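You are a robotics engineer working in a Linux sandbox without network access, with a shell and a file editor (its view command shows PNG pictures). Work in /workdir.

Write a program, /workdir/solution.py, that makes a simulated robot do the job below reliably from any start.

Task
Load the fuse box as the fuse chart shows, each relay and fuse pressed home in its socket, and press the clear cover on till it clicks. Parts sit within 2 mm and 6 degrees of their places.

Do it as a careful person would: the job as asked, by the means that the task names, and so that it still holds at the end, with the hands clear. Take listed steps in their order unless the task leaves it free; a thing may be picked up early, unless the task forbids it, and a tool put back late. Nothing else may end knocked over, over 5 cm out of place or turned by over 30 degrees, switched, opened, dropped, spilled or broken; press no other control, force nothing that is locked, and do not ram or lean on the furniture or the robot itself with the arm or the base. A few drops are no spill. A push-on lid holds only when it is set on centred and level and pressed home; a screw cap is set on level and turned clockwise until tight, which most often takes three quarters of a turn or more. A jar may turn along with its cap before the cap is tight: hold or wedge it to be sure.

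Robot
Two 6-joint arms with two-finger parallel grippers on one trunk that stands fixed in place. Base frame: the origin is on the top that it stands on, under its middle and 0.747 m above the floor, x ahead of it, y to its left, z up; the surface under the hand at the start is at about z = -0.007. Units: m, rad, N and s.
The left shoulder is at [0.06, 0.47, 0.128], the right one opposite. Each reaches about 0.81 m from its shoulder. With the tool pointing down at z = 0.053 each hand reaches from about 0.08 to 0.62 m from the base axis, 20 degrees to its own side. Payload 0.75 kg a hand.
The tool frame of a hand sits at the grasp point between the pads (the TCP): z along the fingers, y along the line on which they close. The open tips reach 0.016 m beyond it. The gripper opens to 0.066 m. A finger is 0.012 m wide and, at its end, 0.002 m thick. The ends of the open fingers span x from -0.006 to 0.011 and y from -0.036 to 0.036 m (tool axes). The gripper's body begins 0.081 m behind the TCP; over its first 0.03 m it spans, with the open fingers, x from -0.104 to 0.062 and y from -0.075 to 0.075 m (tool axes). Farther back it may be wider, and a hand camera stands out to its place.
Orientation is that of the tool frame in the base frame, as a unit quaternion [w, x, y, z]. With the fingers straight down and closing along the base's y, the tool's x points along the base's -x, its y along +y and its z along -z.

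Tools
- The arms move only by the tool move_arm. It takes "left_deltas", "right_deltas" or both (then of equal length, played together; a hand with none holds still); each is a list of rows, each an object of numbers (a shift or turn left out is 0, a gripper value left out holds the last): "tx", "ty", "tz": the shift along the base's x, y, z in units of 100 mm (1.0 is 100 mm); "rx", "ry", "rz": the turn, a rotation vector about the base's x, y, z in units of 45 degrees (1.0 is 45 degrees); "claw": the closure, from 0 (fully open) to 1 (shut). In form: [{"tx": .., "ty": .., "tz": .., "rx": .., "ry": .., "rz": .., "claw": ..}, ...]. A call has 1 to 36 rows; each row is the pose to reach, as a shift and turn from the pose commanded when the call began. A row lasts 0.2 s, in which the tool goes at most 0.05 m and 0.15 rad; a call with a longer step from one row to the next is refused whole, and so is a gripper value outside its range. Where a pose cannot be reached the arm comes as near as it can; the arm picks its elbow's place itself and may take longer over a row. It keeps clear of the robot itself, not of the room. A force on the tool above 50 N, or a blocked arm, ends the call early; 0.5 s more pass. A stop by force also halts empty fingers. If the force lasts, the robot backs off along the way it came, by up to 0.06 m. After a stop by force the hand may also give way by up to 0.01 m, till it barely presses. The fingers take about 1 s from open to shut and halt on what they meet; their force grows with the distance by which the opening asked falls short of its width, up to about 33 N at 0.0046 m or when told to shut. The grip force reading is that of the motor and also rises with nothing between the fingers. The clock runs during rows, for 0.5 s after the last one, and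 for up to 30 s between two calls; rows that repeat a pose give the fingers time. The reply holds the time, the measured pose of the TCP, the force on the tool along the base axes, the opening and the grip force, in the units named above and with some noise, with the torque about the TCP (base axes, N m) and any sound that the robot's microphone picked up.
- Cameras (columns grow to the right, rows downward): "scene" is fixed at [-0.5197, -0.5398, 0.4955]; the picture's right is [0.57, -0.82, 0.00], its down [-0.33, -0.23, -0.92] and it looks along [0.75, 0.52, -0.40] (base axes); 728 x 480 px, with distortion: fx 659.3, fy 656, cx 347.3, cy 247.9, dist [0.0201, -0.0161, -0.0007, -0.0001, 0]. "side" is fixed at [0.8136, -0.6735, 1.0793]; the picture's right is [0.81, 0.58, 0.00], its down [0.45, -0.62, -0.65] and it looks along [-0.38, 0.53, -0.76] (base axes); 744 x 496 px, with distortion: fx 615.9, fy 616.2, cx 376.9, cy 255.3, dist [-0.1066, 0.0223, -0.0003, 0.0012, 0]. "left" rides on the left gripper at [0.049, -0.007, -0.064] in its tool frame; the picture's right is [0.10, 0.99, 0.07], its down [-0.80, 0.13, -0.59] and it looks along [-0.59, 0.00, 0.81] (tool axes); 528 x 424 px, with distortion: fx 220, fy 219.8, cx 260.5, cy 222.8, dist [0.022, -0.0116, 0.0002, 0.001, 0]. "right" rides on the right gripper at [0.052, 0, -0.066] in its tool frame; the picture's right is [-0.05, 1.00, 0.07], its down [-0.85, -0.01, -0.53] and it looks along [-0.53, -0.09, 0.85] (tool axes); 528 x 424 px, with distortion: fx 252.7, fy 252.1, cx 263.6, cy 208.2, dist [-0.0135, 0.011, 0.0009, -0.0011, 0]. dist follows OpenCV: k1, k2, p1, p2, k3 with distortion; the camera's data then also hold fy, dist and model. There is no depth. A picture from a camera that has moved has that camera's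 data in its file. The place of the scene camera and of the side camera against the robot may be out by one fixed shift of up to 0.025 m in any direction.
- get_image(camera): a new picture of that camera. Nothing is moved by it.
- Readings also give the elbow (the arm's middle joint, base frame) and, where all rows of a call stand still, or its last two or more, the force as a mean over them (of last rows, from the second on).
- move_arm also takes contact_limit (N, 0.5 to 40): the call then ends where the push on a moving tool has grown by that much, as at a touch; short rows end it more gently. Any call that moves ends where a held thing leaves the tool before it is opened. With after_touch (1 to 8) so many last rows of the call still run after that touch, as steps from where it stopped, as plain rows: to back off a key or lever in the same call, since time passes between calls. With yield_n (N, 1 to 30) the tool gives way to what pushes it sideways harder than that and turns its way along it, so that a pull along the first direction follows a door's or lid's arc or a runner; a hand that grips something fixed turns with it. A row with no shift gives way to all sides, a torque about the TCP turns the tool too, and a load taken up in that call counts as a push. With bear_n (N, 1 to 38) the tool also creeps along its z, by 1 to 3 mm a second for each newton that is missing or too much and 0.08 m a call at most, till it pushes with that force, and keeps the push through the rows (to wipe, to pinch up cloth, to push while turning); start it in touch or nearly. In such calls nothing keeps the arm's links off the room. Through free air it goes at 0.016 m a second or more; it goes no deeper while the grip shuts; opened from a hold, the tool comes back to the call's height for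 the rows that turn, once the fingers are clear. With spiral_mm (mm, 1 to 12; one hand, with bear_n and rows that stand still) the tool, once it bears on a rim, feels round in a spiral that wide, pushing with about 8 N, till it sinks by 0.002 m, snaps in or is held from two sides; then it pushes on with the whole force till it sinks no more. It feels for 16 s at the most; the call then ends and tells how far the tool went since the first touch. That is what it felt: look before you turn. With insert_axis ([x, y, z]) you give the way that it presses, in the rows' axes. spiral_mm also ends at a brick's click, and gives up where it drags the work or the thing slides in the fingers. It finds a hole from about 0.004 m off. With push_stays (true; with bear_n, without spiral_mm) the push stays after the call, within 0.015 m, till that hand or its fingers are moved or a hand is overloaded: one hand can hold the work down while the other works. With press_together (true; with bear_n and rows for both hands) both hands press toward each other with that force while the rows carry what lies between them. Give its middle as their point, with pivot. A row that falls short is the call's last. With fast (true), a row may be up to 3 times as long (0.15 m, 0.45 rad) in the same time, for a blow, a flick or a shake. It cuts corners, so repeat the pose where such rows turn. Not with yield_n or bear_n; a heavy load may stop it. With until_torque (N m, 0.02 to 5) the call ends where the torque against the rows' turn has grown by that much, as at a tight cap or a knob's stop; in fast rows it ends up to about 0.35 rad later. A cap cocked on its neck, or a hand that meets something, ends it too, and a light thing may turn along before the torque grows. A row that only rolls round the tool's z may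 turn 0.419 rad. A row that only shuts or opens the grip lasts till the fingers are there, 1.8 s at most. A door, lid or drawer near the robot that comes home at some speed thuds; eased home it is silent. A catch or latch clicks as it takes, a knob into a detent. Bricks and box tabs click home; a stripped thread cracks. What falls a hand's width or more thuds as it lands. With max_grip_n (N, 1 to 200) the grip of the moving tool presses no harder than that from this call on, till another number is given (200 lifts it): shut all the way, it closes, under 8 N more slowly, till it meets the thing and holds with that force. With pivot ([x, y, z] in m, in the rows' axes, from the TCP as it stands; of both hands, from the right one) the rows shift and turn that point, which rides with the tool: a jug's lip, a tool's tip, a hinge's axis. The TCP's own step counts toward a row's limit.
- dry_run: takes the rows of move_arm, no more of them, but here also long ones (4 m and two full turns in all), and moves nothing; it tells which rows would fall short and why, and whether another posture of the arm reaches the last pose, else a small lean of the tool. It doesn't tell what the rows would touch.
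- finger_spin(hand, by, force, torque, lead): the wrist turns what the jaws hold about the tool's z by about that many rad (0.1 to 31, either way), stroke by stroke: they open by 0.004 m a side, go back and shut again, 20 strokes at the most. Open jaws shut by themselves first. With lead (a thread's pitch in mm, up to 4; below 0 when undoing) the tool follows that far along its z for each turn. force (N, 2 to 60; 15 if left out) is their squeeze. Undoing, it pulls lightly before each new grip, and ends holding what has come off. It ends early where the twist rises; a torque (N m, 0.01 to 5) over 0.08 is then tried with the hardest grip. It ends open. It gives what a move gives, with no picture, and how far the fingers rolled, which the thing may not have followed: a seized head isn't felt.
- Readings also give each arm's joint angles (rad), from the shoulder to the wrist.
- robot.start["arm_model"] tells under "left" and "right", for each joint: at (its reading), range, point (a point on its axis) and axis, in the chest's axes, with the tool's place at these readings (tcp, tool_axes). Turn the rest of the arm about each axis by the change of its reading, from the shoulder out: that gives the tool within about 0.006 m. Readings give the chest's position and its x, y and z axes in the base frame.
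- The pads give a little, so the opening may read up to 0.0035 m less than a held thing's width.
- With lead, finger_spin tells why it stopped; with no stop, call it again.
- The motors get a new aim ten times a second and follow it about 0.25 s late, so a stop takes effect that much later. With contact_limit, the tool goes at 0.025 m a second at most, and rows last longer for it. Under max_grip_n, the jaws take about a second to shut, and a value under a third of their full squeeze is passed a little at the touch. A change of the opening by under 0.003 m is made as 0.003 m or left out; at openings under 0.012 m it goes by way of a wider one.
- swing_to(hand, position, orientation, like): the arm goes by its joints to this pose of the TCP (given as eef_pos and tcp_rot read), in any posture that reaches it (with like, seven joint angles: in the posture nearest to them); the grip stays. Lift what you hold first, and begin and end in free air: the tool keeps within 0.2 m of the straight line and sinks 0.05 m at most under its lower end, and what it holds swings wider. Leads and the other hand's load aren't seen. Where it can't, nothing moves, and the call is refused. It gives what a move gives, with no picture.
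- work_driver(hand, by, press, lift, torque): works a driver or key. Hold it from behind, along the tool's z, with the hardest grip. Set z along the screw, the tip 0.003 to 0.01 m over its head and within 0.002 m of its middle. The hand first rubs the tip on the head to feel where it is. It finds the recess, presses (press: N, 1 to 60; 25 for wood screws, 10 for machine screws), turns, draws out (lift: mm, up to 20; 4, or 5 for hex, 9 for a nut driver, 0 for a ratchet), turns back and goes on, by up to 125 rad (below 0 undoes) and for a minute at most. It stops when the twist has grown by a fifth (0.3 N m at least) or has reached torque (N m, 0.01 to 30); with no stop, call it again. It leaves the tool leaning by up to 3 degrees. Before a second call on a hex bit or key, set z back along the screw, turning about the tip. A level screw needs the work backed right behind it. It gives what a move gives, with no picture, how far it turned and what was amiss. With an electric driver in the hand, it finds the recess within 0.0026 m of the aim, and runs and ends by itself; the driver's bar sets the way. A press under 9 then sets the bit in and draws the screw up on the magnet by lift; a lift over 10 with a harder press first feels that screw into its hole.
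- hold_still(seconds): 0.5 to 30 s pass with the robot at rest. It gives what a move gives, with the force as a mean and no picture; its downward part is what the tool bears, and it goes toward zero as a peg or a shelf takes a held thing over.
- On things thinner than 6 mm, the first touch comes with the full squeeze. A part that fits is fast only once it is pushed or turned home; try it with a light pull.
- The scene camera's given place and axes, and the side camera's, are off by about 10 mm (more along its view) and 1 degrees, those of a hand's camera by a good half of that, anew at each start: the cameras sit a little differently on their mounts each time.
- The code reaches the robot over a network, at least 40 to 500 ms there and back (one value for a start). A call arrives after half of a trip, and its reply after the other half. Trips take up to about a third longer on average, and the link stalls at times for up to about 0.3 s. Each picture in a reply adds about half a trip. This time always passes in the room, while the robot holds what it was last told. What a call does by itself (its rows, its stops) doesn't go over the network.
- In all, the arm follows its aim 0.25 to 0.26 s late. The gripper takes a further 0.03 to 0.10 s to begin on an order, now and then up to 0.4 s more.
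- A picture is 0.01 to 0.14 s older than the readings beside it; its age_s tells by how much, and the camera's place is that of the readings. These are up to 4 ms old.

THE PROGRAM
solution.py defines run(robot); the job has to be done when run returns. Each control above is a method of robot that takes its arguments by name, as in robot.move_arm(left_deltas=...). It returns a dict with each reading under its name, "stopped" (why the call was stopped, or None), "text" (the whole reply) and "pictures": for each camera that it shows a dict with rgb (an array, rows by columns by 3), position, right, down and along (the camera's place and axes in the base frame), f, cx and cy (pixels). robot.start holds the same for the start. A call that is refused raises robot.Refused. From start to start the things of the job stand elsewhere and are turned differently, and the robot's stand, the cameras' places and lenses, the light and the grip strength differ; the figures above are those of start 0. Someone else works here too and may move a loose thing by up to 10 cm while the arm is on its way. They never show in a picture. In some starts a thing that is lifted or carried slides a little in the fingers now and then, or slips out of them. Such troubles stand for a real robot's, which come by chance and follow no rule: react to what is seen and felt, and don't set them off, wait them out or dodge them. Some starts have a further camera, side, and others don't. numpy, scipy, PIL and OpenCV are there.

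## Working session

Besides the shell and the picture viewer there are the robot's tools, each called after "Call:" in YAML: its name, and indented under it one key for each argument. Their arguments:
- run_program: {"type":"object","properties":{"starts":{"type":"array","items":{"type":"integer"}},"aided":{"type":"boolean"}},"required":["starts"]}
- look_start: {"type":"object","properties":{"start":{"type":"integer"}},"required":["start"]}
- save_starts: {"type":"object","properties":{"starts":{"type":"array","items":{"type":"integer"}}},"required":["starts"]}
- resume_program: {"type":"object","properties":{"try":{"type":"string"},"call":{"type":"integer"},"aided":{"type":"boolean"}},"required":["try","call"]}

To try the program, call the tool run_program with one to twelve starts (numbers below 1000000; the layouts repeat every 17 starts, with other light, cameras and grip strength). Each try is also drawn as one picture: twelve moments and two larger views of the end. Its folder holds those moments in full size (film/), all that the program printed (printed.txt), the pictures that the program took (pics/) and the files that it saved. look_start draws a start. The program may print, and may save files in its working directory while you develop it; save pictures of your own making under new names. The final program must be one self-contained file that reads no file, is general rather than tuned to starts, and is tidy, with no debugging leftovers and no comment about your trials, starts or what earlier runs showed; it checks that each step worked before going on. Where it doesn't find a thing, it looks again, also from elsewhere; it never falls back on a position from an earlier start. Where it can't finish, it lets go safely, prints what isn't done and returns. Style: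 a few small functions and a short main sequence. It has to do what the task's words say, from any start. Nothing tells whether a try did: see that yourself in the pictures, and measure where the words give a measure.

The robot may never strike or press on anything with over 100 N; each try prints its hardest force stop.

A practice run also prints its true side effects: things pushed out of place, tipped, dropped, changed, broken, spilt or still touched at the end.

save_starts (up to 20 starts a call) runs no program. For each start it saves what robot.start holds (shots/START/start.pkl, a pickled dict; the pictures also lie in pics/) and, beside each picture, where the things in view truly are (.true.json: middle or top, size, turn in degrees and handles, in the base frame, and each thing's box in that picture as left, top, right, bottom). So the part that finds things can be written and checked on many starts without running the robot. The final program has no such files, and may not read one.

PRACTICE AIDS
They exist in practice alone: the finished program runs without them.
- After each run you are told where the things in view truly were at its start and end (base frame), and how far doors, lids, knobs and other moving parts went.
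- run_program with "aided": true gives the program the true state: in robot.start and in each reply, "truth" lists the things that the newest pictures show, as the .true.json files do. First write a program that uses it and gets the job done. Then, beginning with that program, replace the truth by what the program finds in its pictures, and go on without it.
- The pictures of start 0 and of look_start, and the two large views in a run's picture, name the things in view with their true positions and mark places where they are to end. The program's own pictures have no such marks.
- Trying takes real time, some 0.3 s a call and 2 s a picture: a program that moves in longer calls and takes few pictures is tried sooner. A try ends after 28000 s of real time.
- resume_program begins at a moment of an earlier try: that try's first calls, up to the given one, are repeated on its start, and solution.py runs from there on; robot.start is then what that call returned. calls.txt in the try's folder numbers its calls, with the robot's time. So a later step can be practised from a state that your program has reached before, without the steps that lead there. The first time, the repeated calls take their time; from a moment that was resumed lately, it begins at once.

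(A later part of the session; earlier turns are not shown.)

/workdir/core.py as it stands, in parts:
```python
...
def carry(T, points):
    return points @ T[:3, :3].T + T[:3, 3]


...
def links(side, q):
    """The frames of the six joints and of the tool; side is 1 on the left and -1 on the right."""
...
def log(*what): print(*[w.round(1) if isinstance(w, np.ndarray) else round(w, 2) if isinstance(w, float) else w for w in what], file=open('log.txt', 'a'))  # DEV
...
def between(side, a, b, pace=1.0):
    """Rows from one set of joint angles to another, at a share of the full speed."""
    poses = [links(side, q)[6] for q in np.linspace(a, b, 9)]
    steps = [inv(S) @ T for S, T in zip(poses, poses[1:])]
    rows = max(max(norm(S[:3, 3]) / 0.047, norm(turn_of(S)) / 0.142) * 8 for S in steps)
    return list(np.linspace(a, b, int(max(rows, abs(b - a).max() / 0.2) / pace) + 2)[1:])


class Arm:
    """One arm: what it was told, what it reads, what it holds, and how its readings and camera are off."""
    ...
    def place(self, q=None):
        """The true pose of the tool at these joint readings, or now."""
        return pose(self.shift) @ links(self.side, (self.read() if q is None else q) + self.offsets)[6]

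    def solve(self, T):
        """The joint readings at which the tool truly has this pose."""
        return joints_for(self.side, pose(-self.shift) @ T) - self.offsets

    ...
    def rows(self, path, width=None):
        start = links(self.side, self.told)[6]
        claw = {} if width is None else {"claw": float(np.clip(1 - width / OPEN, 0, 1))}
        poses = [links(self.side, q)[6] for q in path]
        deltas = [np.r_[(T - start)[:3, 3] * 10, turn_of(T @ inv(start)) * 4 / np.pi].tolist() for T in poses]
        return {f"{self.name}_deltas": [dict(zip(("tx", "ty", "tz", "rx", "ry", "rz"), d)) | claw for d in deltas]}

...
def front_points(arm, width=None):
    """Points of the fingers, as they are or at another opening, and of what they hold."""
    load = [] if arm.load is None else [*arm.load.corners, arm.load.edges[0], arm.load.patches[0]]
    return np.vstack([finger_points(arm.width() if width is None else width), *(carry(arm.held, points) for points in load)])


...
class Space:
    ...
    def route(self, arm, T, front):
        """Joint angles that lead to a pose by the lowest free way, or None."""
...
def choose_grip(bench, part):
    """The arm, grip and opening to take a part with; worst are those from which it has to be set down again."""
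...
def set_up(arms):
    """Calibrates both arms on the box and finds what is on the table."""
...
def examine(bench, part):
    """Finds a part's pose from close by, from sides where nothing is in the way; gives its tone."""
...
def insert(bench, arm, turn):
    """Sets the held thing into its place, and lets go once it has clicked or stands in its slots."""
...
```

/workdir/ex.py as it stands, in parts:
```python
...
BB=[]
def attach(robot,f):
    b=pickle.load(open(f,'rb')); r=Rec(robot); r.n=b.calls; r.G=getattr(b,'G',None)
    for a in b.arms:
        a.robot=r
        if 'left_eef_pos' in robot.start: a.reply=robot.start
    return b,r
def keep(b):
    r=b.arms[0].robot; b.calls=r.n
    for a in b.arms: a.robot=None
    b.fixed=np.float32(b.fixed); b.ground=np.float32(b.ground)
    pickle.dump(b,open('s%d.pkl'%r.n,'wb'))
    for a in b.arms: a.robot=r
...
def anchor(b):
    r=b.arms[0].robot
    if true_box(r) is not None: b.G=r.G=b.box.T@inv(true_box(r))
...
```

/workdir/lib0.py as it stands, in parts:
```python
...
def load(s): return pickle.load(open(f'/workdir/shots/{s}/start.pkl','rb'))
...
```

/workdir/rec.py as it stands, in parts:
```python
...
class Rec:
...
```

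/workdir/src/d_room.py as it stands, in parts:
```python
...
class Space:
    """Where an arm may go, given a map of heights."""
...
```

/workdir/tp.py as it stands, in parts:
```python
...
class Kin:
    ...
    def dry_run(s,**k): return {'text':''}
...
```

Call:
run_program:
  starts: [100,101,104,106,107,108]

```text
start 100: the program ran to its end; ended at 1693 s after 1071 calls; force stops 0; side effects: none; picture: runs/044_start100/film.png
truly, at the start (base frame, m): fuse box middle [0.222, -0.09, 0.019], turned -176.0 degrees; power relay middle [0.383, 0.087, 0.008], turned 179.0 degrees; micro relay middle [0.046, 0.268, 0.015], turned 97.0 degrees; power relay middle [0.328, 0.275, 0.008], turned 16.0 degrees; micro relay middle [0.2, 0.231, 0.015], turned 16.0 degrees; power relay middle [0.055, 0.16, 0.018], turned -85.0 degrees; large blade fuse middle [0.23, 0.149, 0.005], turned 76.0 degrees; large blade fuse middle [0.221, 0.369, 0.002], turned -91.0 degrees; large blade fuse middle [0.099, 0.246, 0.016], turned -82.0 degrees; large blade fuse middle [0.247, 0.26, 0.002], turned 50.0 degrees; large blade fuse middle [0.094, 0.019, 0.002], turned 26.0 degrees; small blade fuse middle [0.295, -0.286, 0.0], turned -25.0 degrees; small blade fuse middle [0.402, -0.095, 0.0], turned -85.0 degrees; small blade fuse middle [0.225, -0.398, 0.01], turned -6.0 degrees; small blade fuse middle [0.406, 0.012, 0.0], turned 179.0 degrees; small blade fuse middle [0.28, -0.417, 0.0], turned -145.0 degrees
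truly, at the end (base frame, m): fuse box middle [0.221, -0.091, 0.019], turned -176.0 degrees; power relay middle [0.299, -0.129, 0.048], turned -176.0 degrees; micro relay middle [0.261, -0.131, 0.048], turned -176.0 degrees; power relay middle [0.148, -0.14, 0.048], turned -176.0 degrees; micro relay middle [0.186, -0.137, 0.047], turned 4.0 degrees; power relay middle [0.224, -0.134, 0.048], turned -176.0 degrees; large blade fuse middle [0.296, -0.086, 0.045], turned -176.0 degrees; large blade fuse middle [0.258, -0.089, 0.044], turned -176.0 degrees; large blade fuse middle [0.22, -0.092, 0.045], turned -176.0 degrees; large blade fuse middle [0.183, -0.094, 0.044], turned -176.0 degrees; large blade fuse middle [0.145, -0.097, 0.044], turned -176.0 degrees; small blade fuse middle [0.296, -0.047, 0.038], turned -176.0 degrees; small blade fuse middle [0.265, -0.049, 0.037], turned 4.0 degrees; small blade fuse middle [0.233, -0.052, 0.038], turned -176.0 degrees; small blade fuse middle [0.202, -0.054, 0.038], turned -176.0 degrees; small blade fuse middle [0.171, -0.056, 0.037], turned -176.0 degrees
A step failed: the grey micro relay did not go into its place
The fuse box is loaded and its cover is on.

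start 101: the program ran to its end; ended at 2953 s after 1808 calls; force stops 0; side effects: none; picture: runs/044_start101/film.png
truly, at the start (base frame, m): fuse box middle [0.334, 0.006, 0.017], turned -95.0 degrees; power relay middle [0.369, 0.383, 0.016], turned -72.0 degrees; micro relay middle [0.189, 0.281, 0.003], turned -171.0 degrees; power relay middle [0.293, 0.42, 0.006], turned -112.0 degrees; micro relay middle [0.512, 0.191, 0.003], turned 107.0 degrees; power relay middle [0.206, 0.033, 0.006], turned -28.0 degrees; large blade fuse middle [0.138, 0.319, 0.0], turned -113.0 degrees; large blade fuse middle [0.35, 0.164, 0.0], turned -8.0 degrees; large blade fuse middle [0.45, 0.151, 0.0], turned -166.0 degrees; large blade fuse middle [0.088, 0.053, 0.0], turned 51.0 degrees; large blade fuse middle [0.482, 0.25, 0.0], turned 157.0 degrees; small blade fuse middle [0.452, -0.022, -0.002], turned -27.0 degrees; small blade fuse middle [0.134, -0.192, -0.002], turned -26.0 degrees; small blade fuse middle [0.124, -0.29, -0.002], turned 138.0 degrees; small blade fuse middle [0.475, -0.177, -0.002], turned -126.0 degrees; small blade fuse middle [0.381, -0.149, -0.002], turned -12.0 degrees
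truly, at the end (base frame, m): fuse box middle [0.335, 0.011, 0.017], turned -95.0 degrees; power relay middle [0.371, -0.068, 0.045], turned -95.0 degrees; micro relay middle [0.374, -0.031, 0.045], turned -95.0 degrees; power relay middle [0.378, 0.007, 0.045], turned 85.0 degrees; micro relay middle [0.381, 0.045, 0.045], turned 85.0 degrees; power relay middle [0.384, 0.082, 0.045], turned -95.0 degrees; large blade fuse middle [0.342, 0.086, 0.042], turned -95.0 degrees; large blade fuse middle [0.338, 0.048, 0.042], turned 85.0 degrees; large blade fuse middle [0.335, 0.011, 0.042], turned -95.0 degrees; large blade fuse middle [0.332, -0.026, 0.042], turned 85.0 degrees; large blade fuse middle [0.329, -0.065, 0.042], turned -95.0 degrees; small blade fuse middle [0.29, -0.063, 0.035], turned -95.0 degrees; small blade fuse middle [0.301, 0.06, 0.035], turned -95.0 degrees; small blade fuse middle [0.298, 0.029, 0.035], turned 85.0 degrees; small blade fuse middle [0.295, -0.001, 0.035], turned -95.0 degrees; small blade fuse middle [0.293, -0.032, 0.035], turned -95.0 degrees
A step failed: the black power relay did not go into its place
A step failed: the red small fuse did not go into its place
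A step failed: the red small fuse did not go into its place
A step failed: the red small fuse did not sit right in the fingers
A step failed: the green small fuse did not go into its place
A step failed: the blue small fuse did not go into its place
A step failed: the blue small fuse did not go into its place
The fuse box is loaded and its cover is on.

start 104: the program ran to its end; ended at 1584 s after 1114 calls; force stops 0; side effects: none; picture: runs/044_start104/film.png
truly, at the start (base frame, m): fuse box middle [0.304, 0.022, 0.016], turned -86.0 degrees; power relay middle [0.454, 0.32, 0.006], turned 6.0 degrees; micro relay middle [0.313, 0.425, 0.003], turned -100.0 degrees; power relay middle [0.272, 0.321, 0.015], turned 155.0 degrees; micro relay middle [0.403, 0.44, 0.003], turned 27.0 degrees; power relay middle [0.43, 0.098, 0.006], turned -96.0 degrees; large blade fuse middle [0.442, 0.032, 0.0], turned 70.0 degrees; large blade fuse middle [0.237, 0.2, 0.0], turned 61.0 degrees; large blade fuse middle [0.532, 0.304, 0.0], turned 135.0 degrees; large blade fuse middle [0.215, 0.267, 0.0], turned 109.0 degrees; large blade fuse middle [0.525, 0.053, 0.0], turned -121.0 degrees; small blade fuse middle [0.127, -0.29, -0.002], turned 41.0 degrees; small blade fuse middle [0.172, -0.152, -0.002], turned -128.0 degrees; small blade fuse middle [0.47, -0.036, -0.002], turned 152.0 degrees; small blade fuse middle [0.519, 0.107, -0.002], turned -75.0 degrees; small blade fuse middle [0.166, 0.063, -0.002], turned -89.0 degrees
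truly, at the end (base frame, m): fuse box middle [0.311, 0.032, 0.016], turned -87.0 degrees; power relay middle [0.352, 0.034, 0.044], turned 93.0 degrees; micro relay middle [0.351, 0.071, 0.045], turned 93.0 degrees; power relay middle [0.349, 0.108, 0.044], turned 93.0 degrees; micro relay middle [0.354, -0.002, 0.044], turned -87.0 degrees; power relay middle [0.356, -0.039, 0.044], turned -87.0 degrees; large blade fuse middle [0.308, 0.106, 0.041], turned -87.0 degrees; large blade fuse middle [0.309, 0.069, 0.041], turned -87.0 degrees; large blade fuse middle [0.311, 0.032, 0.041], turned 93.0 degrees; large blade fuse middle [0.312, -0.005, 0.041], turned -87.0 degrees; large blade fuse middle [0.314, -0.041, 0.041], turned -87.0 degrees; small blade fuse middle [0.277, -0.045, 0.034], turned -87.0 degrees; small blade fuse middle [0.271, 0.076, 0.034], turned -87.0 degrees; small blade fuse middle [0.272, 0.046, 0.034], turned -87.0 degrees; small blade fuse middle [0.274, 0.016, 0.034], turned 93.0 degrees; small blade fuse middle [0.275, -0.015, 0.034], turned -87.0 degrees
A step failed: the blue large fuse is not where it was seen
A step failed: the blue small fuse did not go into its place
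The fuse box is loaded and its cover is on.

start 106: the program ran to its end; ended at 1677 s after 1053 calls; force stops 0; side effects: none; picture: runs/044_start106/film.png
truly, at the start (base frame, m): fuse box middle [0.37, -0.041, 0.013], turned -9.0 degrees; power relay middle [0.418, 0.155, 0.002], turned 93.0 degrees; micro relay middle [0.14, 0.267, 0.009], turned -11.0 degrees; power relay middle [0.385, 0.25, 0.002], turned -27.0 degrees; micro relay middle [0.359, 0.123, -0.002], turned -62.0 degrees; power relay middle [0.171, -0.121, 0.002], turned 52.0 degrees; large blade fuse middle [0.274, 0.377, -0.005], turned 13.0 degrees; large blade fuse middle [0.185, 0.022, -0.005], turned 38.0 degrees; large blade fuse middle [0.048, 0.112, -0.005], turned -53.0 degrees; large blade fuse middle [0.308, 0.081, -0.005], turned 130.0 degrees; large blade fuse middle [0.238, -0.167, -0.005], turned 1.0 degrees; small blade fuse middle [0.144, -0.05, -0.007], turned -11.0 degrees; small blade fuse middle [0.451, -0.167, -0.007], turned 123.0 degrees; small blade fuse middle [0.326, -0.479, -0.007], turned 94.0 degrees; small blade fuse middle [0.173, -0.184, -0.007], turned -96.0 degrees; small blade fuse middle [0.122, -0.287, -0.007], turned 113.0 degrees
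truly, at the end (base frame, m): fuse box middle [0.371, -0.043, 0.013], turned -8.0 degrees; power relay middle [0.377, 0.002, 0.043], turned 172.0 degrees; micro relay middle [0.337, 0.008, 0.043], turned -8.0 degrees; power relay middle [0.456, -0.009, 0.043], turned -8.0 degrees; micro relay middle [0.417, -0.004, 0.043], turned -8.0 degrees; power relay middle [0.298, 0.013, 0.043], turned -8.0 degrees; large blade fuse middle [0.291, -0.031, 0.04], turned -8.0 degrees; large blade fuse middle [0.33, -0.037, 0.04], turned -8.0 degrees; large blade fuse middle [0.37, -0.043, 0.04], turned -8.0 degrees; large blade fuse middle [0.41, -0.049, 0.04], turned -8.0 degrees; large blade fuse middle [0.45, -0.054, 0.04], turned 172.0 degrees; small blade fuse middle [0.283, -0.072, 0.032], turned 172.0 degrees; small blade fuse middle [0.315, -0.077, 0.032], turned 172.0 degrees; small blade fuse middle [0.348, -0.081, 0.032], turned 172.0 degrees; small blade fuse middle [0.381, -0.086, 0.033], turned 172.0 degrees; small blade fuse middle [0.413, -0.091, 0.032], turned 172.0 degrees
The fuse box is loaded and its cover is on.

start 107: the program ran to its end; ended at 1585 s after 1157 calls; force stops 0; side effects: none; picture: runs/044_start107/film.png
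truly, at the start (base frame, m): fuse box middle [0.275, -0.009, 0.019], turned -84.0 degrees; power relay middle [0.384, 0.055, 0.009], turned -81.0 degrees; micro relay middle [0.437, -0.262, 0.028], turned 97.0 degrees; power relay middle [0.145, 0.099, 0.009], turned -155.0 degrees; micro relay middle [0.383, 0.104, 0.006], turned -46.0 degrees; power relay middle [0.224, 0.433, 0.009], turned -56.0 degrees; large blade fuse middle [0.444, 0.289, 0.003], turned 90.0 degrees; large blade fuse middle [0.395, -0.247, 0.013], turned -82.0 degrees; large blade fuse middle [0.397, 0.462, 0.003], turned -55.0 degrees; large blade fuse middle [0.071, 0.227, 0.003], turned -123.0 degrees; large blade fuse middle [0.293, 0.414, 0.003], turned -105.0 degrees; small blade fuse middle [0.269, -0.345, 0.002], turned 122.0 degrees; small blade fuse middle [0.164, -0.263, 0.011], turned 125.0 degrees; small blade fuse middle [0.368, 0.003, 0.002], turned -137.0 degrees; small blade fuse middle [0.265, -0.166, 0.002], turned -28.0 degrees; small blade fuse middle [0.395, -0.43, 0.002], turned 162.0 degrees
truly, at the end (base frame, m): fuse box middle [0.278, 0.001, 0.019], turned -84.0 degrees; power relay middle [0.326, -0.066, 0.047], turned -84.0 degrees; micro relay middle [0.322, -0.03, 0.047], turned -84.0 degrees; power relay middle [0.311, 0.078, 0.047], turned 96.0 degrees; micro relay middle [0.315, 0.042, 0.047], turned -84.0 degrees; power relay middle [0.318, 0.006, 0.047], turned -84.0 degrees; large blade fuse middle [0.27, 0.073, 0.044], turned -84.0 degrees; large blade fuse middle [0.274, 0.038, 0.044], turned -84.0 degrees; large blade fuse middle [0.278, 0.001, 0.044], turned -84.0 degrees; large blade fuse middle [0.282, -0.034, 0.044], turned -84.0 degrees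; large blade fuse middle [0.286, -0.07, 0.044], turned -84.0 degrees; small blade fuse middle [0.233, 0.071, 0.037], turned -84.0 degrees; small blade fuse middle [0.236, 0.041, 0.037], turned 96.0 degrees; small blade fuse middle [0.239, 0.012, 0.037], turned -84.0 degrees; small blade fuse middle [0.242, -0.017, 0.037], turned -84.0 degrees; small blade fuse middle [0.246, -0.047, 0.037], turned -84.0 degrees
A step failed: the left arm stopped: stopped in row 8 (left hand): the held thing lef
A step failed: the right arm stopped: stopped in row 11 (right hand): the held thing 
The fuse box is loaded and its cover is on.

start 108: the program ran to its end; ended at 1581 s after 2568 calls; force stops 0; side effects: none; picture: runs/044_start108/film.png
truly, at the start (base frame, m): fuse box middle [0.3, -0.012, 0.021], turned -87.0 degrees; power relay middle [0.266, 0.354, 0.021], turned -1.0 degrees; micro relay middle [0.434, 0.222, 0.008], turned 133.0 degrees; power relay middle [0.166, 0.228, 0.011], turned 39.0 degrees; micro relay middle [0.322, 0.161, 0.018], turned -95.0 degrees; power relay middle [0.212, 0.379, 0.011], turned -173.0 degrees; large blade fuse middle [0.357, 0.339, 0.014], turned 159.0 degrees; large blade fuse middle [0.354, 0.436, 0.004], turned 163.0 degrees; large blade fuse middle [0.107, 0.263, 0.004], turned 164.0 degrees; large blade fuse middle [0.37, 0.156, 0.014], turned -19.0 degrees; large blade fuse middle [0.222, 0.186, 0.014], turned 155.0 degrees; small blade fuse middle [0.375, -0.44, 0.003], turned -125.0 degrees; small blade fuse middle [0.173, -0.044, 0.003], turned 147.0 degrees; small blade fuse middle [0.091, -0.041, 0.003], turned 120.0 degrees; small blade fuse middle [0.447, -0.133, 0.003], turned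 26.0 degrees; small blade fuse middle [0.279, -0.278, 0.012], turned -126.0 degrees
truly, at the end (base frame, m): fuse box middle [0.293, -0.018, 0.021], turned -88.0 degrees; power relay middle [0.337, -0.017, 0.051], turned -88.0 degrees; micro relay middle [0.338, -0.055, 0.05], turned -88.0 degrees; power relay middle [0.34, -0.094, 0.051], turned -88.0 degrees; micro relay middle [0.335, 0.022, 0.05], turned 92.0 degrees; power relay middle [0.334, 0.06, 0.051], turned 92.0 degrees; large blade fuse middle [0.29, 0.059, 0.048], turned -88.0 degrees; large blade fuse middle [0.292, 0.021, 0.048], turned -88.0 degrees; large blade fuse middle [0.293, -0.019, 0.048], turned -88.0 degrees; large blade fuse middle [0.295, -0.057, 0.048], turned -88.0 degrees; large blade fuse middle [0.297, -0.096, 0.048], turned -88.0 degrees; small blade fuse middle [0.25, 0.059, 0.04], turned -88.0 degrees; small blade fuse middle [0.252, 0.028, 0.04], turned -88.0 degrees; small blade fuse middle [0.253, -0.004, 0.041], turned 92.0 degrees; small blade fuse middle [0.254, -0.036, 0.04], turned -88.0 degrees; small blade fuse middle [0.256, -0.068, 0.04], turned -88.0 degrees
A step failed: the black power relay is not where it was seen
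A step failed: the red small fuse cannot be gripped where it lies
A step failed: the red small fuse cannot be gripped where it lies
A step failed: the red small fuse cannot be gripped where it lies
A step failed: the red small fuse cannot be gripped where it lies
A step failed: the red small fuse cannot be gripped where it lies
A step failed: the red small fuse cannot be gripped where it lies
A step failed: the red small fuse cannot be gripped where it lies
A step failed: the red small fuse cannot be gripped where it lies
A step failed: the red small fuse cannot be gripped where it lies
A step failed: the red small fuse cannot be gripped where it lies
A step failed: the red small fuse cannot be gripped where it lies
A step failed: the red small fuse cannot be gripped where it lies
A step failed: the red small fuse cannot be gripped where it lies
A step failed: the red small fuse cannot be gripped where it lies
A step failed: the red small fuse cannot be gripped where it lies
A step failed: the red small fuse cannot be gripped where it lies
A step failed: the red small fuse cannot be gripped where it lies
A step failed: the red small fuse cannot be gripped where it lies
A step failed: the red small fuse cannot be gripped where it lies
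A step failed: the red small fuse cannot be gripped where it lies
Not done: red small fuse, cover
```

View /workdir/runs/044_start108/film.png

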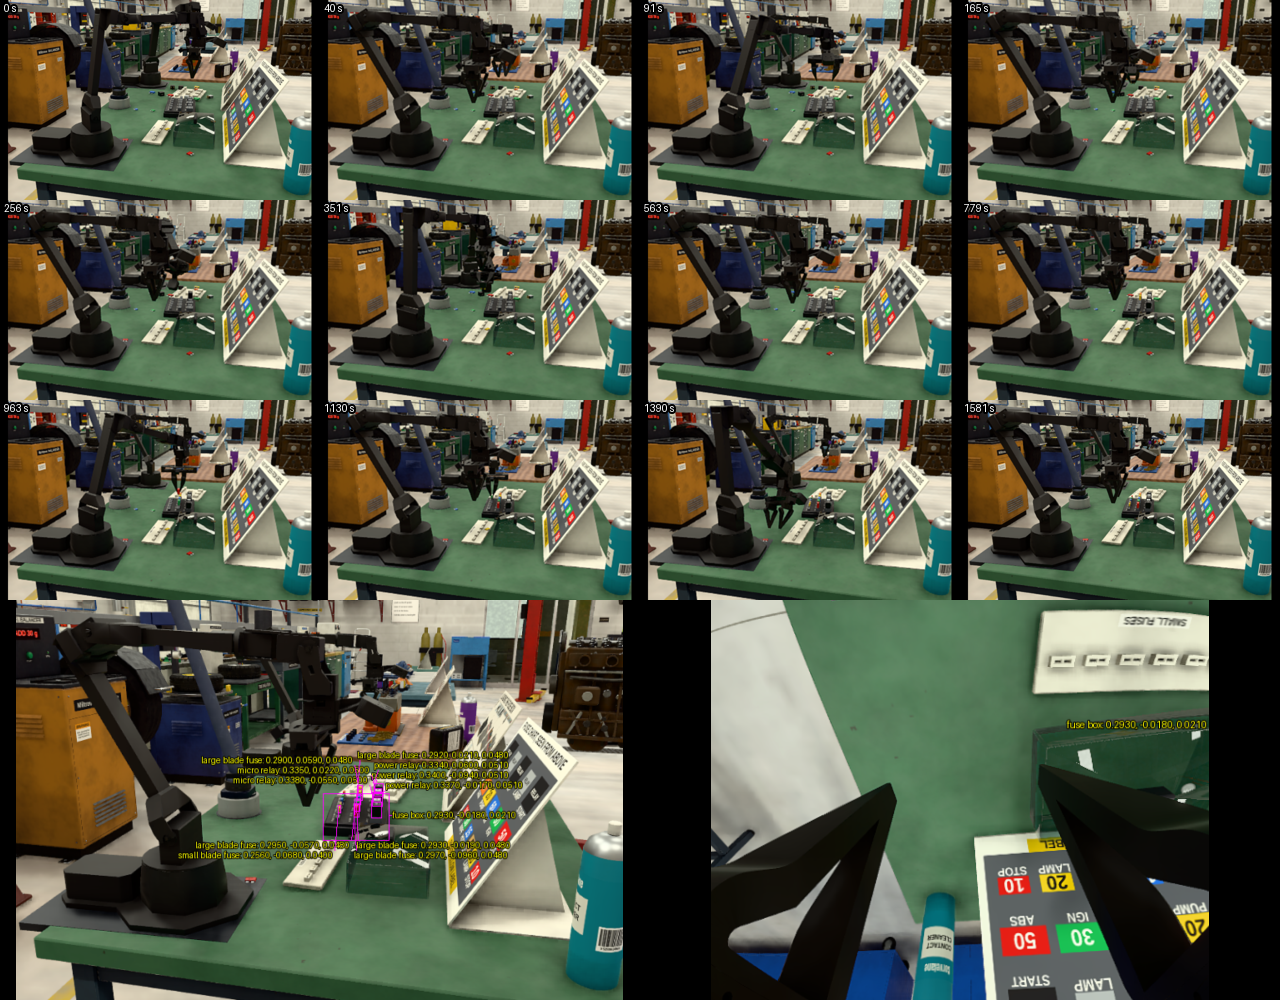

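```bash
cd /workdir; ls runs/044_start108 runs/044_start108/pics | tail -12; tail -30 runs/044_start108/calls.txt | cut -c1-260; ls -d runs/*start40 runs/*start23 runs/*start6; grep -n -A12 "^red small" runs/030_start40/log.txt | grep -v hone | tail -24
```

```text
975_left.json
975_left.png
977_left.json
977_left.png
986_left.json
986_left.png
987_right.json
987_right.png
992_left.json
992_left.png
994_left.json
994_left.png
2539 1576.1 s dry_run
2540 1576.2 s dry_run
2541 1576.3 s dry_run
2542 1576.4 s dry_run
2543 1576.5 s dry_run
2544 1576.5 s dry_run
2545 1576.6 s dry_run
2546 1576.7 s dry_run
2547 1576.8 s dry_run
2548 1576.9 s dry_run
2549 1577.0 s dry_run
2550 1577.1 s dry_run
2551 1577.2 s dry_run
2552 1577.2 s dry_run
2553 1577.3 s dry_run
2554 1577.4 s dry_run
2555 1577.5 s dry_run
2556 1577.6 s dry_run
2557 1577.7 s dry_run
2558 1577.8 s dry_run
2559 1577.9 s dry_run
2560 1578.0 s dry_run
2561 1578.0 s dry_run
2562 1578.1 s dry_run
2563 1578.2 s dry_run
2564 1578.3 s dry_run
2565 1578.4 s dry_run
2566 1578.5 s dry_run
2567 1578.5 s dry_run
2568 1580.8 s move_arm
runs/008_start6
runs/029_start23
runs/030_start40
417-  hold 0.81 0.0  | none
--
597:red small fuse 1560.6 call 953
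598-  examine 0.87 [ 0.1 -0.1  0.2] [ -0. 100.   0.] z 0.38
599-  grip right axis 0 cost 2.3 -0.36 lean 25.0 B 11.0
602-  hover 0.78 0.58 [ 0.1  0.1 -0.2] [ 0.5 -1.  -0.6]
604-  down [-0.6 -0.5  0.3] [ 1.1 -1.8  5.4]
605-  width -1.23 33.2
606-  hold 0.89 0.0  | true [-1  0 -1] tilt 90/90
607-  hold 0.78 -0.25  | true [ 1 -1 -1] tilt 14/14
608-  meet [172.1   0.5 219.2] 0.25 1.6 114.2
609-  both 0.46 [-0.2 -0.8  0.1] 0.63 [0.2 0.  0.3] | true [ 1 -1 -1] tilt 14/14
--
644:red small fuse 1645.6 call 1010
646-  press right 0.0
647-  push 11 [-0.1 -0.7 -0.9] [-1.5 -2.1  7.6]
648-  push 20 [-0.4  2.7 -2.9] [-3.3 -2.5 17.9]
649-  push 28 [-0.3 -0.2 -5.6] [-0.3  0.5 27.8]
650-  push 28 [-0.3 -0.2 -5.6] [-0.3  0.5 27.8] snap
651-cover 1662.1 call 1018
652-  cover grip right 0.0
653-settle 0.74 [-0.6 -0.4  0.1]
654-  cover grip right 0.0
656-  hover 0.56 0.38 [-0.  -0.2  0.5] [-0.2  0.4 -1.8]
```

```bash
cd /workdir && grep -n -B3 -A8 "grip right" runs/030_start40/log.txt | grep -v hone | sed -n 1,40p | cut -c1-140; grep -c dry runs/030_start40/log.txt; python - <<'E'
import json,glob
for s in (6,23,40):
    seen={}
    for f in glob.glob('shots/%d/pics/*.true.json'%s)+glob.glob('shots/%d/*.true.json'%s):
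        d=json.load(open(f)); d=d if isinstance(d,list) else d.get('things',d)
        for t in d:
            if 'small' in t['name']: seen[tuple(t['centre'])]=(t['yaw'],t.get('tilt'))
    print(s,seen)
E
cat > solution.py <<'E'
import sys; sys.path.insert(0,'/workdir')
from ex import *
def run(robot):
    r=Rec(robot); b=set_up([Arm(r,h) for h in ('left','right')]); anchor(b); BB.append(b)
    p=max((p for p in b.parts if p.kind=='small'),key=lambda p:p.T[2,3])
    examine(b,p); print(p.name,p.T.round(3),b.table,b.arms[1].offsets,b.arms[1].shift); keep(b); print(r.n)
    old=robot.dry_run
    def dr(**k):
        x=old(**k); log('DRY',x['text'].replace('\n',' | ')[:600],len(k.get('right_deltas') or k['left_deltas'])); return x
    r.dry_run=dr
    try: print(choose_grip(b,p))
    except Trouble as e: print(e)
E
cat rec.py
```

```text
383-  examine 0.88 [ 0.  -0.2 -2.4] [ -0. 100.   0.] z 0.16
384-  tones [14, 14, 43, 64]
385-  examine 0.86 [-0.1  0.   0.7] [  0. 100.   0.] z 1.2
386:  grip right axis 0 cost 5.53 -0.36 lean 25.0 B 11.0
389-  hover 0.63 0.81 [ 0.5 -0.2 -0.4] [ 0.   0.8 -0.7]
391-  down [ 0.1 -0.8  0.2] [-3.2  0.3 17.4]
392-  width -1.23 33.0
393-  hold 0.86 0.0  | none
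394-  rest [ 153.7 -182.5   19.1]
395-red small fuse 1094.0 call 675
396-  examine 0.92 [-0.3  0.4 -0.1] [  0. 100.   0.] z 0.97
397:  grip right axis 0 cost 1.09 -0.39 lean 10.0 B 11.0
399-  hover 0.75 1.1 [ 0.5 -0.  -0.2] [-0.2 -0.1 -1.6]
401-  down [-0.6 -0.   0.5] [ 0.2 -0.6 13.2]
402-  width -1.23 32.7
403-  hold 0.93 0.0  | none
404-  rest [ 158.9 -188.7   17.3]
405-red small fuse 1120.3 call 692
406-  examine 0.91 [ 0.   0.6 -0.1] [ -0. 100.   0.] z 0.69
407:  grip right axis 0 cost 1.73 -0.39 lean 10.0 B 11.0
410-  hover 0.82 1.1 [ 0.7 -0.1 -0.1] [ 0.  -0.7  0.4]
414-  down [-1.1 -1.5  0.8] [-0.7 -0.2  0.4]
415-  width -1.23 33.1
--
439-  push 41 [-0.2  0.7 -8.9] [ 3.  -4.2 40.4] snap
440-green small fuse 1196.2 call 740
441-  examine 0.89 [ 0.  -0.1  0.1] [ -0. 100.   0.] z 1.41
442:  grip right axis 0 cost 1.85 -0.36 lean 25.01 B 11.0
444-  hover 0.69 0.94 [ 0.7 -0.3 -0.3] [-0.9  0.4 -1.1]
446-  down [-0.4 -0.3  0.5] [-2.6 -3.1  9.2]
447-  width -1.53 33.5
448-  hold 0.88 0.0  | true [ 0 -1  1] tilt 90/90
449-  hold 0.69 0.0  | true [ 0 -1  0] tilt 15/14
450-  meet [170.3   1.2 216.9] 0.25 2.82 115.1
--
514-  push 35 [ 0.1 -0.2 -5.9] [ 1.4 -2.6 29.5] snap
515-tan small fuse 1368.2 call 836
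516-  examine 0.83 [-0.2  0.   0.6] [ -0. 100.   0.] z 0.18
517:  grip right axis 0 cost 2.4 -0.39 lean 10.01 B 11.0
519-  hover 0.67 1.1 [-0.4 -0.1 -0.4] [ 0.3  0.1 -1.3]
0
6 {(0.375, -0.44, 0.003): (-125.0, 90), (0.173, -0.044, 0.003): (147.0, 90), (0.091, -0.041, 0.003): (120.0, 90), (0.447, -0.133, 0.003): (26.0, 90), (0.279, -0.278, 0.012): (-126.0, 90)}
23 {}
40 {}
import pickle, time, numpy as np, cv2
class Rec:
    "records every call and reply"
    def __init__(s,robot): s._r=robot; s.start=robot.start; s.Refused=robot.Refused; s.f=open('rec.pkl','wb'); s.n=0; s._w('start',{},robot.start); s.last=robot.start; s.time=robot.start.get('time'); s.truth=robot.start.get('truth'); s.G=None
    def _w(s,name,kw,r):
        if isinstance(r,dict): r={**r,'pictures':{c:{**p,'rgb':cv2.imencode('.png',p['rgb'])[1]} for c,p in r.get('pictures',{}).items()}}
        pickle.dump((name,kw,r),s.f); s.f.flush()
    def __getattr__(s,name):
        def f(**kw):
            s.n+=1
            try: r=getattr(s._r,name)(**kw)
            except s.Refused as e: s._w(name,kw,str(e)); raise
            s._w(name,kw,r); s.last=r; s.time=r.get('time',s.time); s.truth=r.get('truth',s.truth); return r
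        return f
def records(run):
    import glob
    f=open((glob.glob(f'/workdir/runs/{run}/rec.pkl') or sorted(glob.glob(f'/workdir/runs/{run}*/rec.pkl')))[0],'rb')
    while True:
        try: name,kw,r=pickle.load(f)
        except Exception: return
        if isinstance(r,dict):
            for p in r['pictures'].values(): p['rgb']=cv2.imdecode(p['rgb'],1)
        yield name,kw,r
```

Call:
run_program:
  starts: [108]
  aided: true

```text
start 108: the program ran to its end; ended at 151 s after 111 calls; force stops 0; side effects: none; picture: runs/045_start108/film.png
truly, at the start (base frame, m): fuse box middle [0.3, -0.012, 0.021], turned -87.0 degrees; power relay middle [0.266, 0.354, 0.021], turned -1.0 degrees; micro relay middle [0.434, 0.222, 0.008], turned 133.0 degrees; power relay middle [0.166, 0.228, 0.011], turned 39.0 degrees; micro relay middle [0.322, 0.161, 0.018], turned -95.0 degrees; power relay middle [0.212, 0.379, 0.011], turned -173.0 degrees; large blade fuse middle [0.357, 0.339, 0.014], turned 159.0 degrees; large blade fuse middle [0.354, 0.436, 0.004], turned 163.0 degrees; large blade fuse middle [0.107, 0.263, 0.004], turned 164.0 degrees; large blade fuse middle [0.37, 0.156, 0.014], turned -19.0 degrees; large blade fuse middle [0.222, 0.186, 0.014], turned 155.0 degrees; small blade fuse middle [0.375, -0.44, 0.003], turned -125.0 degrees; small blade fuse middle [0.173, -0.044, 0.003], turned 147.0 degrees; small blade fuse middle [0.091, -0.041, 0.003], turned 120.0 degrees; small blade fuse middle [0.447, -0.133, 0.003], turned 26.0 degrees; small blade fuse middle [0.279, -0.278, 0.012], turned -126.0 degrees
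truly, at the end (base frame, m): fuse box middle [0.3, -0.012, 0.021], turned -87.0 degrees; power relay middle [0.266, 0.354, 0.021], turned -1.0 degrees; micro relay middle [0.434, 0.222, 0.008], turned 133.0 degrees; power relay middle [0.166, 0.228, 0.011], turned 39.0 degrees; micro relay middle [0.322, 0.161, 0.018], turned -95.0 degrees; power relay middle [0.212, 0.379, 0.011], turned -173.0 degrees; large blade fuse middle [0.357, 0.339, 0.014], turned 159.0 degrees; large blade fuse middle [0.354, 0.436, 0.004], turned 163.0 degrees; large blade fuse middle [0.107, 0.263, 0.004], turned 164.0 degrees; large blade fuse middle [0.37, 0.156, 0.014], turned -19.0 degrees; large blade fuse middle [0.222, 0.186, 0.014], turned 155.0 degrees; small blade fuse middle [0.375, -0.44, 0.003], turned -125.0 degrees; small blade fuse middle [0.173, -0.044, 0.003], turned 147.0 degrees; small blade fuse middle [0.091, -0.041, 0.003], turned 120.0 degrees; small blade fuse middle [0.447, -0.133, 0.003], turned 26.0 degrees; small blade fuse middle [0.279, -0.278, 0.012], turned -126.0 degrees
calibration rms 0.22 23
roll [ 0.4  0.1 -0.7] 1.3
roll [ 0.3  0.4 -0.9] 0.5
yellow small fuse [[-0.584 -0.    -0.812  0.281]
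 [-0.812  0.     0.584 -0.281]
 [-0.     1.    -0.     0.013]
 [ 0.     0.     0.     1.   ]] 0.0006296005119464375 [ 0.0085  0.0031 -0.0011 -0.0197  0.0016  0.0093] [-0.0002 -0.0016  0.0009]
111
(<core.Arm object at 0x7fb3aa7c7750>, Grip(T=array([[ 0.    , -1.    , -0.    ,  0.    ],
       [-0.1736, -0.    , -0.9848,  0.0144],
       [ 0.9848, -0.    , -0.1736,  0.0042],
       [ 0.    ,  0.    ,  0.    ,  1.    ]]), width=np.float64(0.018970679175952725), cost=np.float64(-0.3939231012048832), axis=0), np.float64(0.029970679175952725))
```

```bash
cd /workdir && export OMP_NUM_THREADS=1 && cat > a.py <<'E'
from ex import *
b=pickle.load(open('runs/045_start108/s111.pkl','rb'))
for p in b.parts[10:]: print(p.name,None if p.T is None else (carry(p.T,p.centre).round(4),p.T[:3,2].round(2),round(p.sure,2)))
import glob
f=sorted(glob.glob('runs/030_start40/s*.pkl'),key=lambda s:int(s.split('/s')[-1][:-4]))[0]
b=pickle.load(open(f,'rb'))
for p in b.parts[10:]: print(p.name,None if p.T is None else (carry(p.T,p.centre).round(4),p.T[:3,2].round(2),round(p.sure,2)))
E
python a.py; ls runs/044_start108/pics/*.png | sed 's/.*\///' | sort -n | tail -4
```

```text
red small fuse (array([ 0.3714, -0.439 ,  0.0035]), array([-0.82,  0.57, -0.  ]), np.float64(0.84))
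green small fuse (array([ 0.1719, -0.0433,  0.0065]), array([0.5 , 0.84, 0.24]), np.float64(0.81))
blue small fuse (array([ 0.0918, -0.0417,  0.0062]), array([0.83, 0.52, 0.2 ]), np.float64(0.69))
tan small fuse (array([ 0.4473, -0.1375,  0.0033]), array([ 0.43, -0.9 , -0.  ]), np.float64(0.81))
yellow small fuse (array([ 0.2758, -0.2777,  0.0134]), array([-0.81,  0.58, -0.  ]), np.float64(0.87))
red small fuse (array([ 0.1405, -0.3786,  0.0033]), array([-0.14,  0.99,  0.  ]), np.float64(0.91))
red small fuse (array([ 0.1405, -0.3781,  0.003 ]), array([-0.14,  0.99,  0.  ]), np.float64(0.88))
green small fuse (array([ 0.173 , -0.0434,  0.0037]), array([0.54, 0.84, 0.  ]), np.float64(0.8))
blue small fuse (array([ 0.0925, -0.0418,  0.0053]), array([0.83, 0.52, 0.2 ]), np.float64(0.71))
tan small fuse (array([ 0.4475, -0.1376,  0.0028]), array([ 0.44, -0.9 ,  0.  ]), np.float64(0.84))
yellow small fuse (array([ 0.2758, -0.2781,  0.0127]), array([-0.81,  0.59,  0.  ]), np.float64(0.85))
red small fuse (array([ 0.3713, -0.4389,  0.0024]), array([-0.81,  0.59, -0.  ]), np.float64(0.7))
2471_right.png
2474_right.png
2550_right.png
2553_right.png
```

```bash
cd /workdir && cat > solution.py <<'E'
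import sys; sys.path.insert(0,'/workdir')
from ex import *
def run(robot):
    b,r=attach(robot,'/workdir/runs/045_start108/s111.pkl'); BB.append(b)
    p=b.parts[15]
    examine(b,p); print(p.name,p.T.round(3),b.table)
    old=robot.dry_run
    def dr(**k):
        x=old(**k); log('DRY',len(k.get('right_deltas') or k['left_deltas']),x['text'].replace('\n',' | ')[:700]); return x
    r.dry_run=dr
    oa=core.Space.allows
    def al(s,arm,*poses,width=None):
        T=poses[-1]; log('TRY',arm.name,'lean',np.degrees(np.arccos(-T[2,2])),'z',T[:3,2]*100,'x',T[:3,0]*100,'q',arm.solve(T)*57.3,width); return oa(s,arm,*poses,width=width)
    core.Space.allows=al
    try: print(choose_grip(b,p))
    except Trouble as e: print(e)
E
diff <(sed -n '/def allows/,/def look/p' old/src030/d_room.py) <(sed -n '/def allows/,/def look/p' src/d_room.py)
```

```text
2,4c2,5
<         """Whether there is a way through these poses on which the arm also keeps clear of its own base."""
<         stops = self.route(arm, poses[0], front_points(arm, width))
<         if stops is None or norm((carry(poses[-1], HAND_POINTS) - shoulder(arm.side))[:, :2], axis=1).min() > 0.18:
---
>         """Whether there is a way through these poses on which the arm also keeps clear of its own base and the pole."""
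>         stops, hand = self.route(arm, poses[0], front_points(arm, width)), carry(poses[-1], np.vstack([HAND_POINTS, TIP]))
>         near = [foot for foot in (shoulder(arm.side) * (1, 1, -1), -0.05 * Z) if norm((hand - foot)[:, :2], axis=1).min() < 0.18]
>         if stops is None or not near:
6,7c7,8
<         nearer = pose(0.008 * unit(shoulder(arm.side) * (1, 1, -1) - poses[-1][:3, 3])) @ poses[-1]
<         stops += [arm.solve(T) for T in (*poses[1:], nearer)]
---
>         nearer = pose(0.008 * unit(near[0] - poses[-1][:3, 3])) @ poses[-1]
>         ends = [arm.solve(T) for T in (*poses, nearer)]
9c10,11
<         text = arm.robot.dry_run(**arm.rows(path[:36]))["text"]
---
>         path += [q for a, b in zip(ends, ends[1:]) for q in between(arm.side, a, b, 0.35)]
>         text = arm.robot.dry_run(**arm.rows(path[:36], width))["text"]
```

Call:
resume_program:
  try: "045_start108"
  call: 111
  aided: true

```text
start 108: the program ran to its end; ended at 164 s after 82 calls; force stops 0; side effects: none; picture: runs/046_start108/film.png
truly, at the start (base frame, m): fuse box middle [0.3, -0.012, 0.021], turned -87.0 degrees; power relay middle [0.266, 0.354, 0.021], turned -1.0 degrees; micro relay middle [0.434, 0.222, 0.008], turned 133.0 degrees; power relay middle [0.166, 0.228, 0.011], turned 39.0 degrees; micro relay middle [0.322, 0.161, 0.018], turned -95.0 degrees; power relay middle [0.212, 0.379, 0.011], turned -173.0 degrees; large blade fuse middle [0.357, 0.339, 0.014], turned 159.0 degrees; large blade fuse middle [0.354, 0.436, 0.004], turned 163.0 degrees; large blade fuse middle [0.107, 0.263, 0.004], turned 164.0 degrees; large blade fuse middle [0.37, 0.156, 0.014], turned -19.0 degrees; large blade fuse middle [0.222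, 0.186, 0.014], turned 155.0 degrees; small blade fuse middle [0.375, -0.44, 0.003], turned -125.0 degrees; small blade fuse middle [0.173, -0.044, 0.003], turned 147.0 degrees; small blade fuse middle [0.091, -0.041, 0.003], turned 120.0 degrees; small blade fuse middle [0.447, -0.133, 0.003], turned 26.0 degrees; small blade fuse middle [0.279, -0.278, 0.012], turned -126.0 degrees
truly, at the end (base frame, m): fuse box middle [0.3, -0.012, 0.021], turned -87.0 degrees; power relay middle [0.266, 0.354, 0.021], turned -1.0 degrees; micro relay middle [0.434, 0.222, 0.008], turned 133.0 degrees; power relay middle [0.166, 0.228, 0.011], turned 39.0 degrees; micro relay middle [0.322, 0.161, 0.018], turned -95.0 degrees; power relay middle [0.212, 0.379, 0.011], turned -173.0 degrees; large blade fuse middle [0.357, 0.339, 0.014], turned 159.0 degrees; large blade fuse middle [0.354, 0.436, 0.004], turned 163.0 degrees; large blade fuse middle [0.107, 0.263, 0.004], turned 164.0 degrees; large blade fuse middle [0.37, 0.156, 0.014], turned -19.0 degrees; large blade fuse middle [0.222, 0.186, 0.014], turned 155.0 degrees; small blade fuse middle [0.375, -0.44, 0.003], turned -125.0 degrees; small blade fuse middle [0.173, -0.044, 0.003], turned 147.0 degrees; small blade fuse middle [0.091, -0.041, 0.003], turned 120.0 degrees; small blade fuse middle [0.447, -0.133, 0.003], turned 26.0 degrees; small blade fuse middle [0.279, -0.278, 0.012], turned -126.0 degrees
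red small fuse [[-0.99  -0.    -0.144  0.142]
 [-0.144  0.     0.99  -0.384]
 [-0.     1.    -0.     0.003]
 [ 0.     0.     0.     1.   ]] 0.0006296005119464375
the red small fuse cannot be gripped where it lies
```

```bash
cd /workdir && grep -c DRY runs/046_start108/log.txt; grep "TRY\|DRY" runs/046_start108/log.txt | head -6 | cut -c1-620; grep "TRY\|DRY" runs/046_start108/log.txt | paste - - | python -c "
import sys,re
for l in list(sys.stdin)[:80:3]:
    a,b=l.split('\t'); print(re.sub(' +',' ',a)[4:100],'|',b.split()[1],re.findall(r'rows? (\d+)',b)[:1],re.findall(r'short by ([\d.]+)',b)[:4])
"
```

```text
76
TRY right lean 55.0 z [ 11.8 -81.1 -57.4] x [ -8.3  56.8 -81.9] q [ 77.6  15.9 138.  -15.6  79.6 170.6] 0.03
DRY 13 right hand would fall short: row 2, 3, 4, 5, 6, 7, 8, 9, 10, 11, 12, 13 (row 2: the arm would meet the robot's body; short by 0.003 m and 0.087 rad; another posture of the arm reaches the last pose)
TRY right lean 50.0 z [ 11.  -75.8 -64.3] x [ -9.2  63.6 -76.6] q [ 76.8  11.7 140.1 -15.3  76.6 169.5] 0.03
DRY 13 right hand would fall short: row 2, 3, 4, 5, 6, 7, 8, 9, 10, 11, 12, 13 (row 2: the arm would meet the robot's body; short by 0.002 m and 0.07 rad; no clear posture reaches the last pose from here; it does with the tool turned by [-0.017, 0.175, -0.192] rad about the base axes)
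TRY right lean 45.0 z [ 10.2 -70.  -70.7] x [-10.2  70.  -70.7] q [ 75.7   7.5 142.3 -14.9  73.5 168.1] 0.03
DRY 13 right hand would fall short: row 3, 4, 5, 6, 7, 8, 9, 10, 11, 12, 13 (row 3: the arm would meet the robot's body; short by 0.011 m and 0.384 rad; no clear posture reaches the last pose from here; it does with the tool turned by [-0.017, 0.192, -0.192] rad about the base axes)
right lean 55.0 z [ 11.8 -81.1 -57.4] x [ -8.3 56.8 -81.9] q [ 77.6 15.9 138. -15.6 79.6 170.6]  | 13 ['2'] ['0.003']
right lean 40.0 z [ 9.2 -63.6 -76.6] x [-11. 75.8 -64.3] q [ 74.5 3.2 144.5 -14.5 70.4 166.6] 0. | 12 ['2'] ['0.004']
right lean 40.0 z [ 9.2 -63.6 -76.6] x [ 11. -75.8 64.3] q [ 75. 4.8 143.7 -14.3 69.7 -13. ] 0.0 | 8 ['2'] ['0.005']
right lean 25.0 z [ 6.1 -41.8 -90.6] x [ 13. -89.7 42.3] q [ 69.8 -8.2 150.5 -12. 60.5 -19.7] 0. | 8 ['2'] ['0.003']
right lean 55.0 z [ 11.8 -81.1 -57.4] x [ -8.3 56.8 -81.9] q [ 77.8 16.2 137.5 -15.4 79.8 170.7] | 13 ['2'] ['0.003']
right lean 45.0 z [ 10.2 -70. -70.7] x [-10.2 70. -70.7] q [ 75.6 7. 142.6 -15. 73.7 168. ] 0.03 | 13 ['3'] ['0.011']
right lean 35.0 z [ 8.3 -56.8 -81.9] x [ 11.8 -81.1 57.4] q [ 73.4 -0.1 146.3 -13.8 66.9 -15. ]  | 8 ['2'] ['0.006']
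right lean 25.0 z [ 6.1 -41.8 -90.6] x [ 13. -89.7 42.3] q [ 69.4 -9. 151. -12.2 60.8 -20.1] 0.0 | 8 ['2'] ['0.004']
right lean 15.0 z [ 3.7 -25.6 -96.6] x [ 13.9 -95.6 25.9] q [ 64.4 -16.8 155.1 -8.9 54.5 -27.1]  | 8 ['3'] ['0.008']
right lean 15.0 z [ 3.7 -25.6 -96.6] x [ 13.9 -95.6 25.9] q [ 64.4 -16.6 155.2 -9. 54.2 -27.1] 0 | 8 ['3'] ['0.008']
right lean 40.0 z [-63.6 -9.2 -76.6] x [ 75.8 11. -64.3] q [ 26.9 3.3 144.3 14. 71. -169.9] 0.03 | 11 ['2'] ['0.002']
right lean 35.0 z [ 8.3 -56.8 -81.9] x [-11.8 81.1 -57.4] q [ 73.2 -0.5 146.5 -13.9 67. 164.9] 0 | 12 ['2'] ['0.003']
right lean 50.0 z [ 11. -75.8 -64.3] x [ -9.2 63.6 -76.6] q [ 76.9 12.2 139.9 -15.2 76.4 169.6]  | 13 ['2'] ['0.002']
right lean 25.0 z [-41.8 -6.1 -90.6] x [-89.7 -13. 42.3] q [ 30.6 -8. 150.4 11.9 61.1 15.1] 0.03 | 7 ['2'] ['0.014']
right lean 35.0 z [-56.8 -8.3 -81.9] x [ 81.1 11.8 -57.4] q [ 28.1 -1. 146.6 13.5 67.9 -168.4] 0 | 11 ['2'] ['0.002']
right lean 45.0 z [ 10.2 -70. -70.7] x [ 10.2 -70. 70.7] q [ 76.3 9.6 141.2 -14.6 72.6 -11.3] 0. | 9 ['3'] ['0.005']
right lean 30.0 z [-49.5 -7.2 -86.6] x [-85.7 -12.5 50. ] q [ 28.9 -3.8 147.9 12.7 64.5 13. ] 0. | 8 ['3'] ['0.013']
right lean 45.0 z [-70. -10.2 -70.7] x [ 70. 10.2 -70.7] q [ 25.8 7.5 141.8 14.3 74.4 -171.1] 0. | 11 ['2'] ['0.002']
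right lean 25.0 z [-41.8 -6.1 -90.6] x [-89.7 -13. 42.3] q [ 30.2 -7.4 149.8 11.7 61.1 14.8] 0.0 | 7 ['2'] ['0.011']
right lean 30.0 z [-49.5 -7.2 -86.6] x [-85.7 -12.5 50. ] q [ 28.7 -3.1 147.5 12.5 64.2 12.8] 0. | 8 ['3'] ['0.011']
right lean 45.0 z [-70. -10.2 -70.7] x [ 70. 10.2 -70.7] q [ 25.7 8. 141.5 14.2 74.2 -171.3] 0.0 | 11 ['2'] ['0.002']
right lean 25.0 z [-41.8 -6.1 -90.6] x [-89.7 -13. 42.3] q [ 30.2 -7.5 149.6 11.7 61.4 14.9] 0.0 | 7 ['2'] ['0.011']
right lean 40.0 z [-63.6 -9.2 -76.6] x [ 75.8 11. -64.3] q [ 26.6 3.7 143.6 13.8 71.4 -170. ] 0. | 11 ['2'] ['0.002']
right lean 25.0 z [-41.8 -6.1 -90.6] x [-89.7 -13. 42.3] q [ 31. -8.9 150.9 12.1 61.5 15.5] 0.03 | 7 ['2'] ['0.016']
right lean 25.0 z [-41.8 -6.1 -90.6] x [-89.7 -13. 42.3] q [ 30.3 -7.2 149.9 11.8 60.8 14.8] 0.0 | 7 ['2'] ['0.011']
right lean 40.0 z [-63.6 -9.2 -76.6] x [ 75.8 11. -64.3] q [ 26.8 3.9 144. 13.9 70.8 -170. ] 0.0 | 11 ['2'] ['0.002']
```

```bash
cd /workdir && cat > solution.py <<'E'
import sys; sys.path.insert(0,'/workdir')
from ex import *
def run(robot):
    b,r=attach(robot,'/workdir/runs/045_start108/s111.pkl'); BB.append(b)
    p=b.parts[15]
    examine(b,p); keep(b); print(r.n)
    arm=b.arms[1]; print('now',(arm.told*57.3).round(),arm.place()[:3,3].round(3))
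    oa=core.Space.allows; N=[0]
    def al(s,arm,*poses,width=None):
        T=poses[-1]; lean=np.degrees(np.arccos(-T[2,2]))
        if abs(lean-25)<1 and N[0]<1 or abs(lean-40)<1 and T[2,0]>0 and N[0]<2:
            N[0]+=1
            stops=s.route(arm,poses[0],front_points(arm,width)); print('lean',lean,'stops',[(q*57.3).round() for q in stops],poses[0][:3,3].round(3))
            for pace in (3,.5):
                for w in (width,None):
                    path=[q for a,b_ in zip([arm.told,*stops],stops+[arm.solve(T)]) for q in between(arm.side,a,b_,pace)]
                    print(pace,w,len(path),r.dry_run(**arm.rows(path[:36],w))['text'][:170])
            print([links(-1,q)[6][:3,3].round(3).tolist() for q in path[::2]])
        return False
    core.Space.allows=al
    try: print(choose_grip(b,p))
    except Trouble as e: print(e)
E
```

```text
(no output)
```

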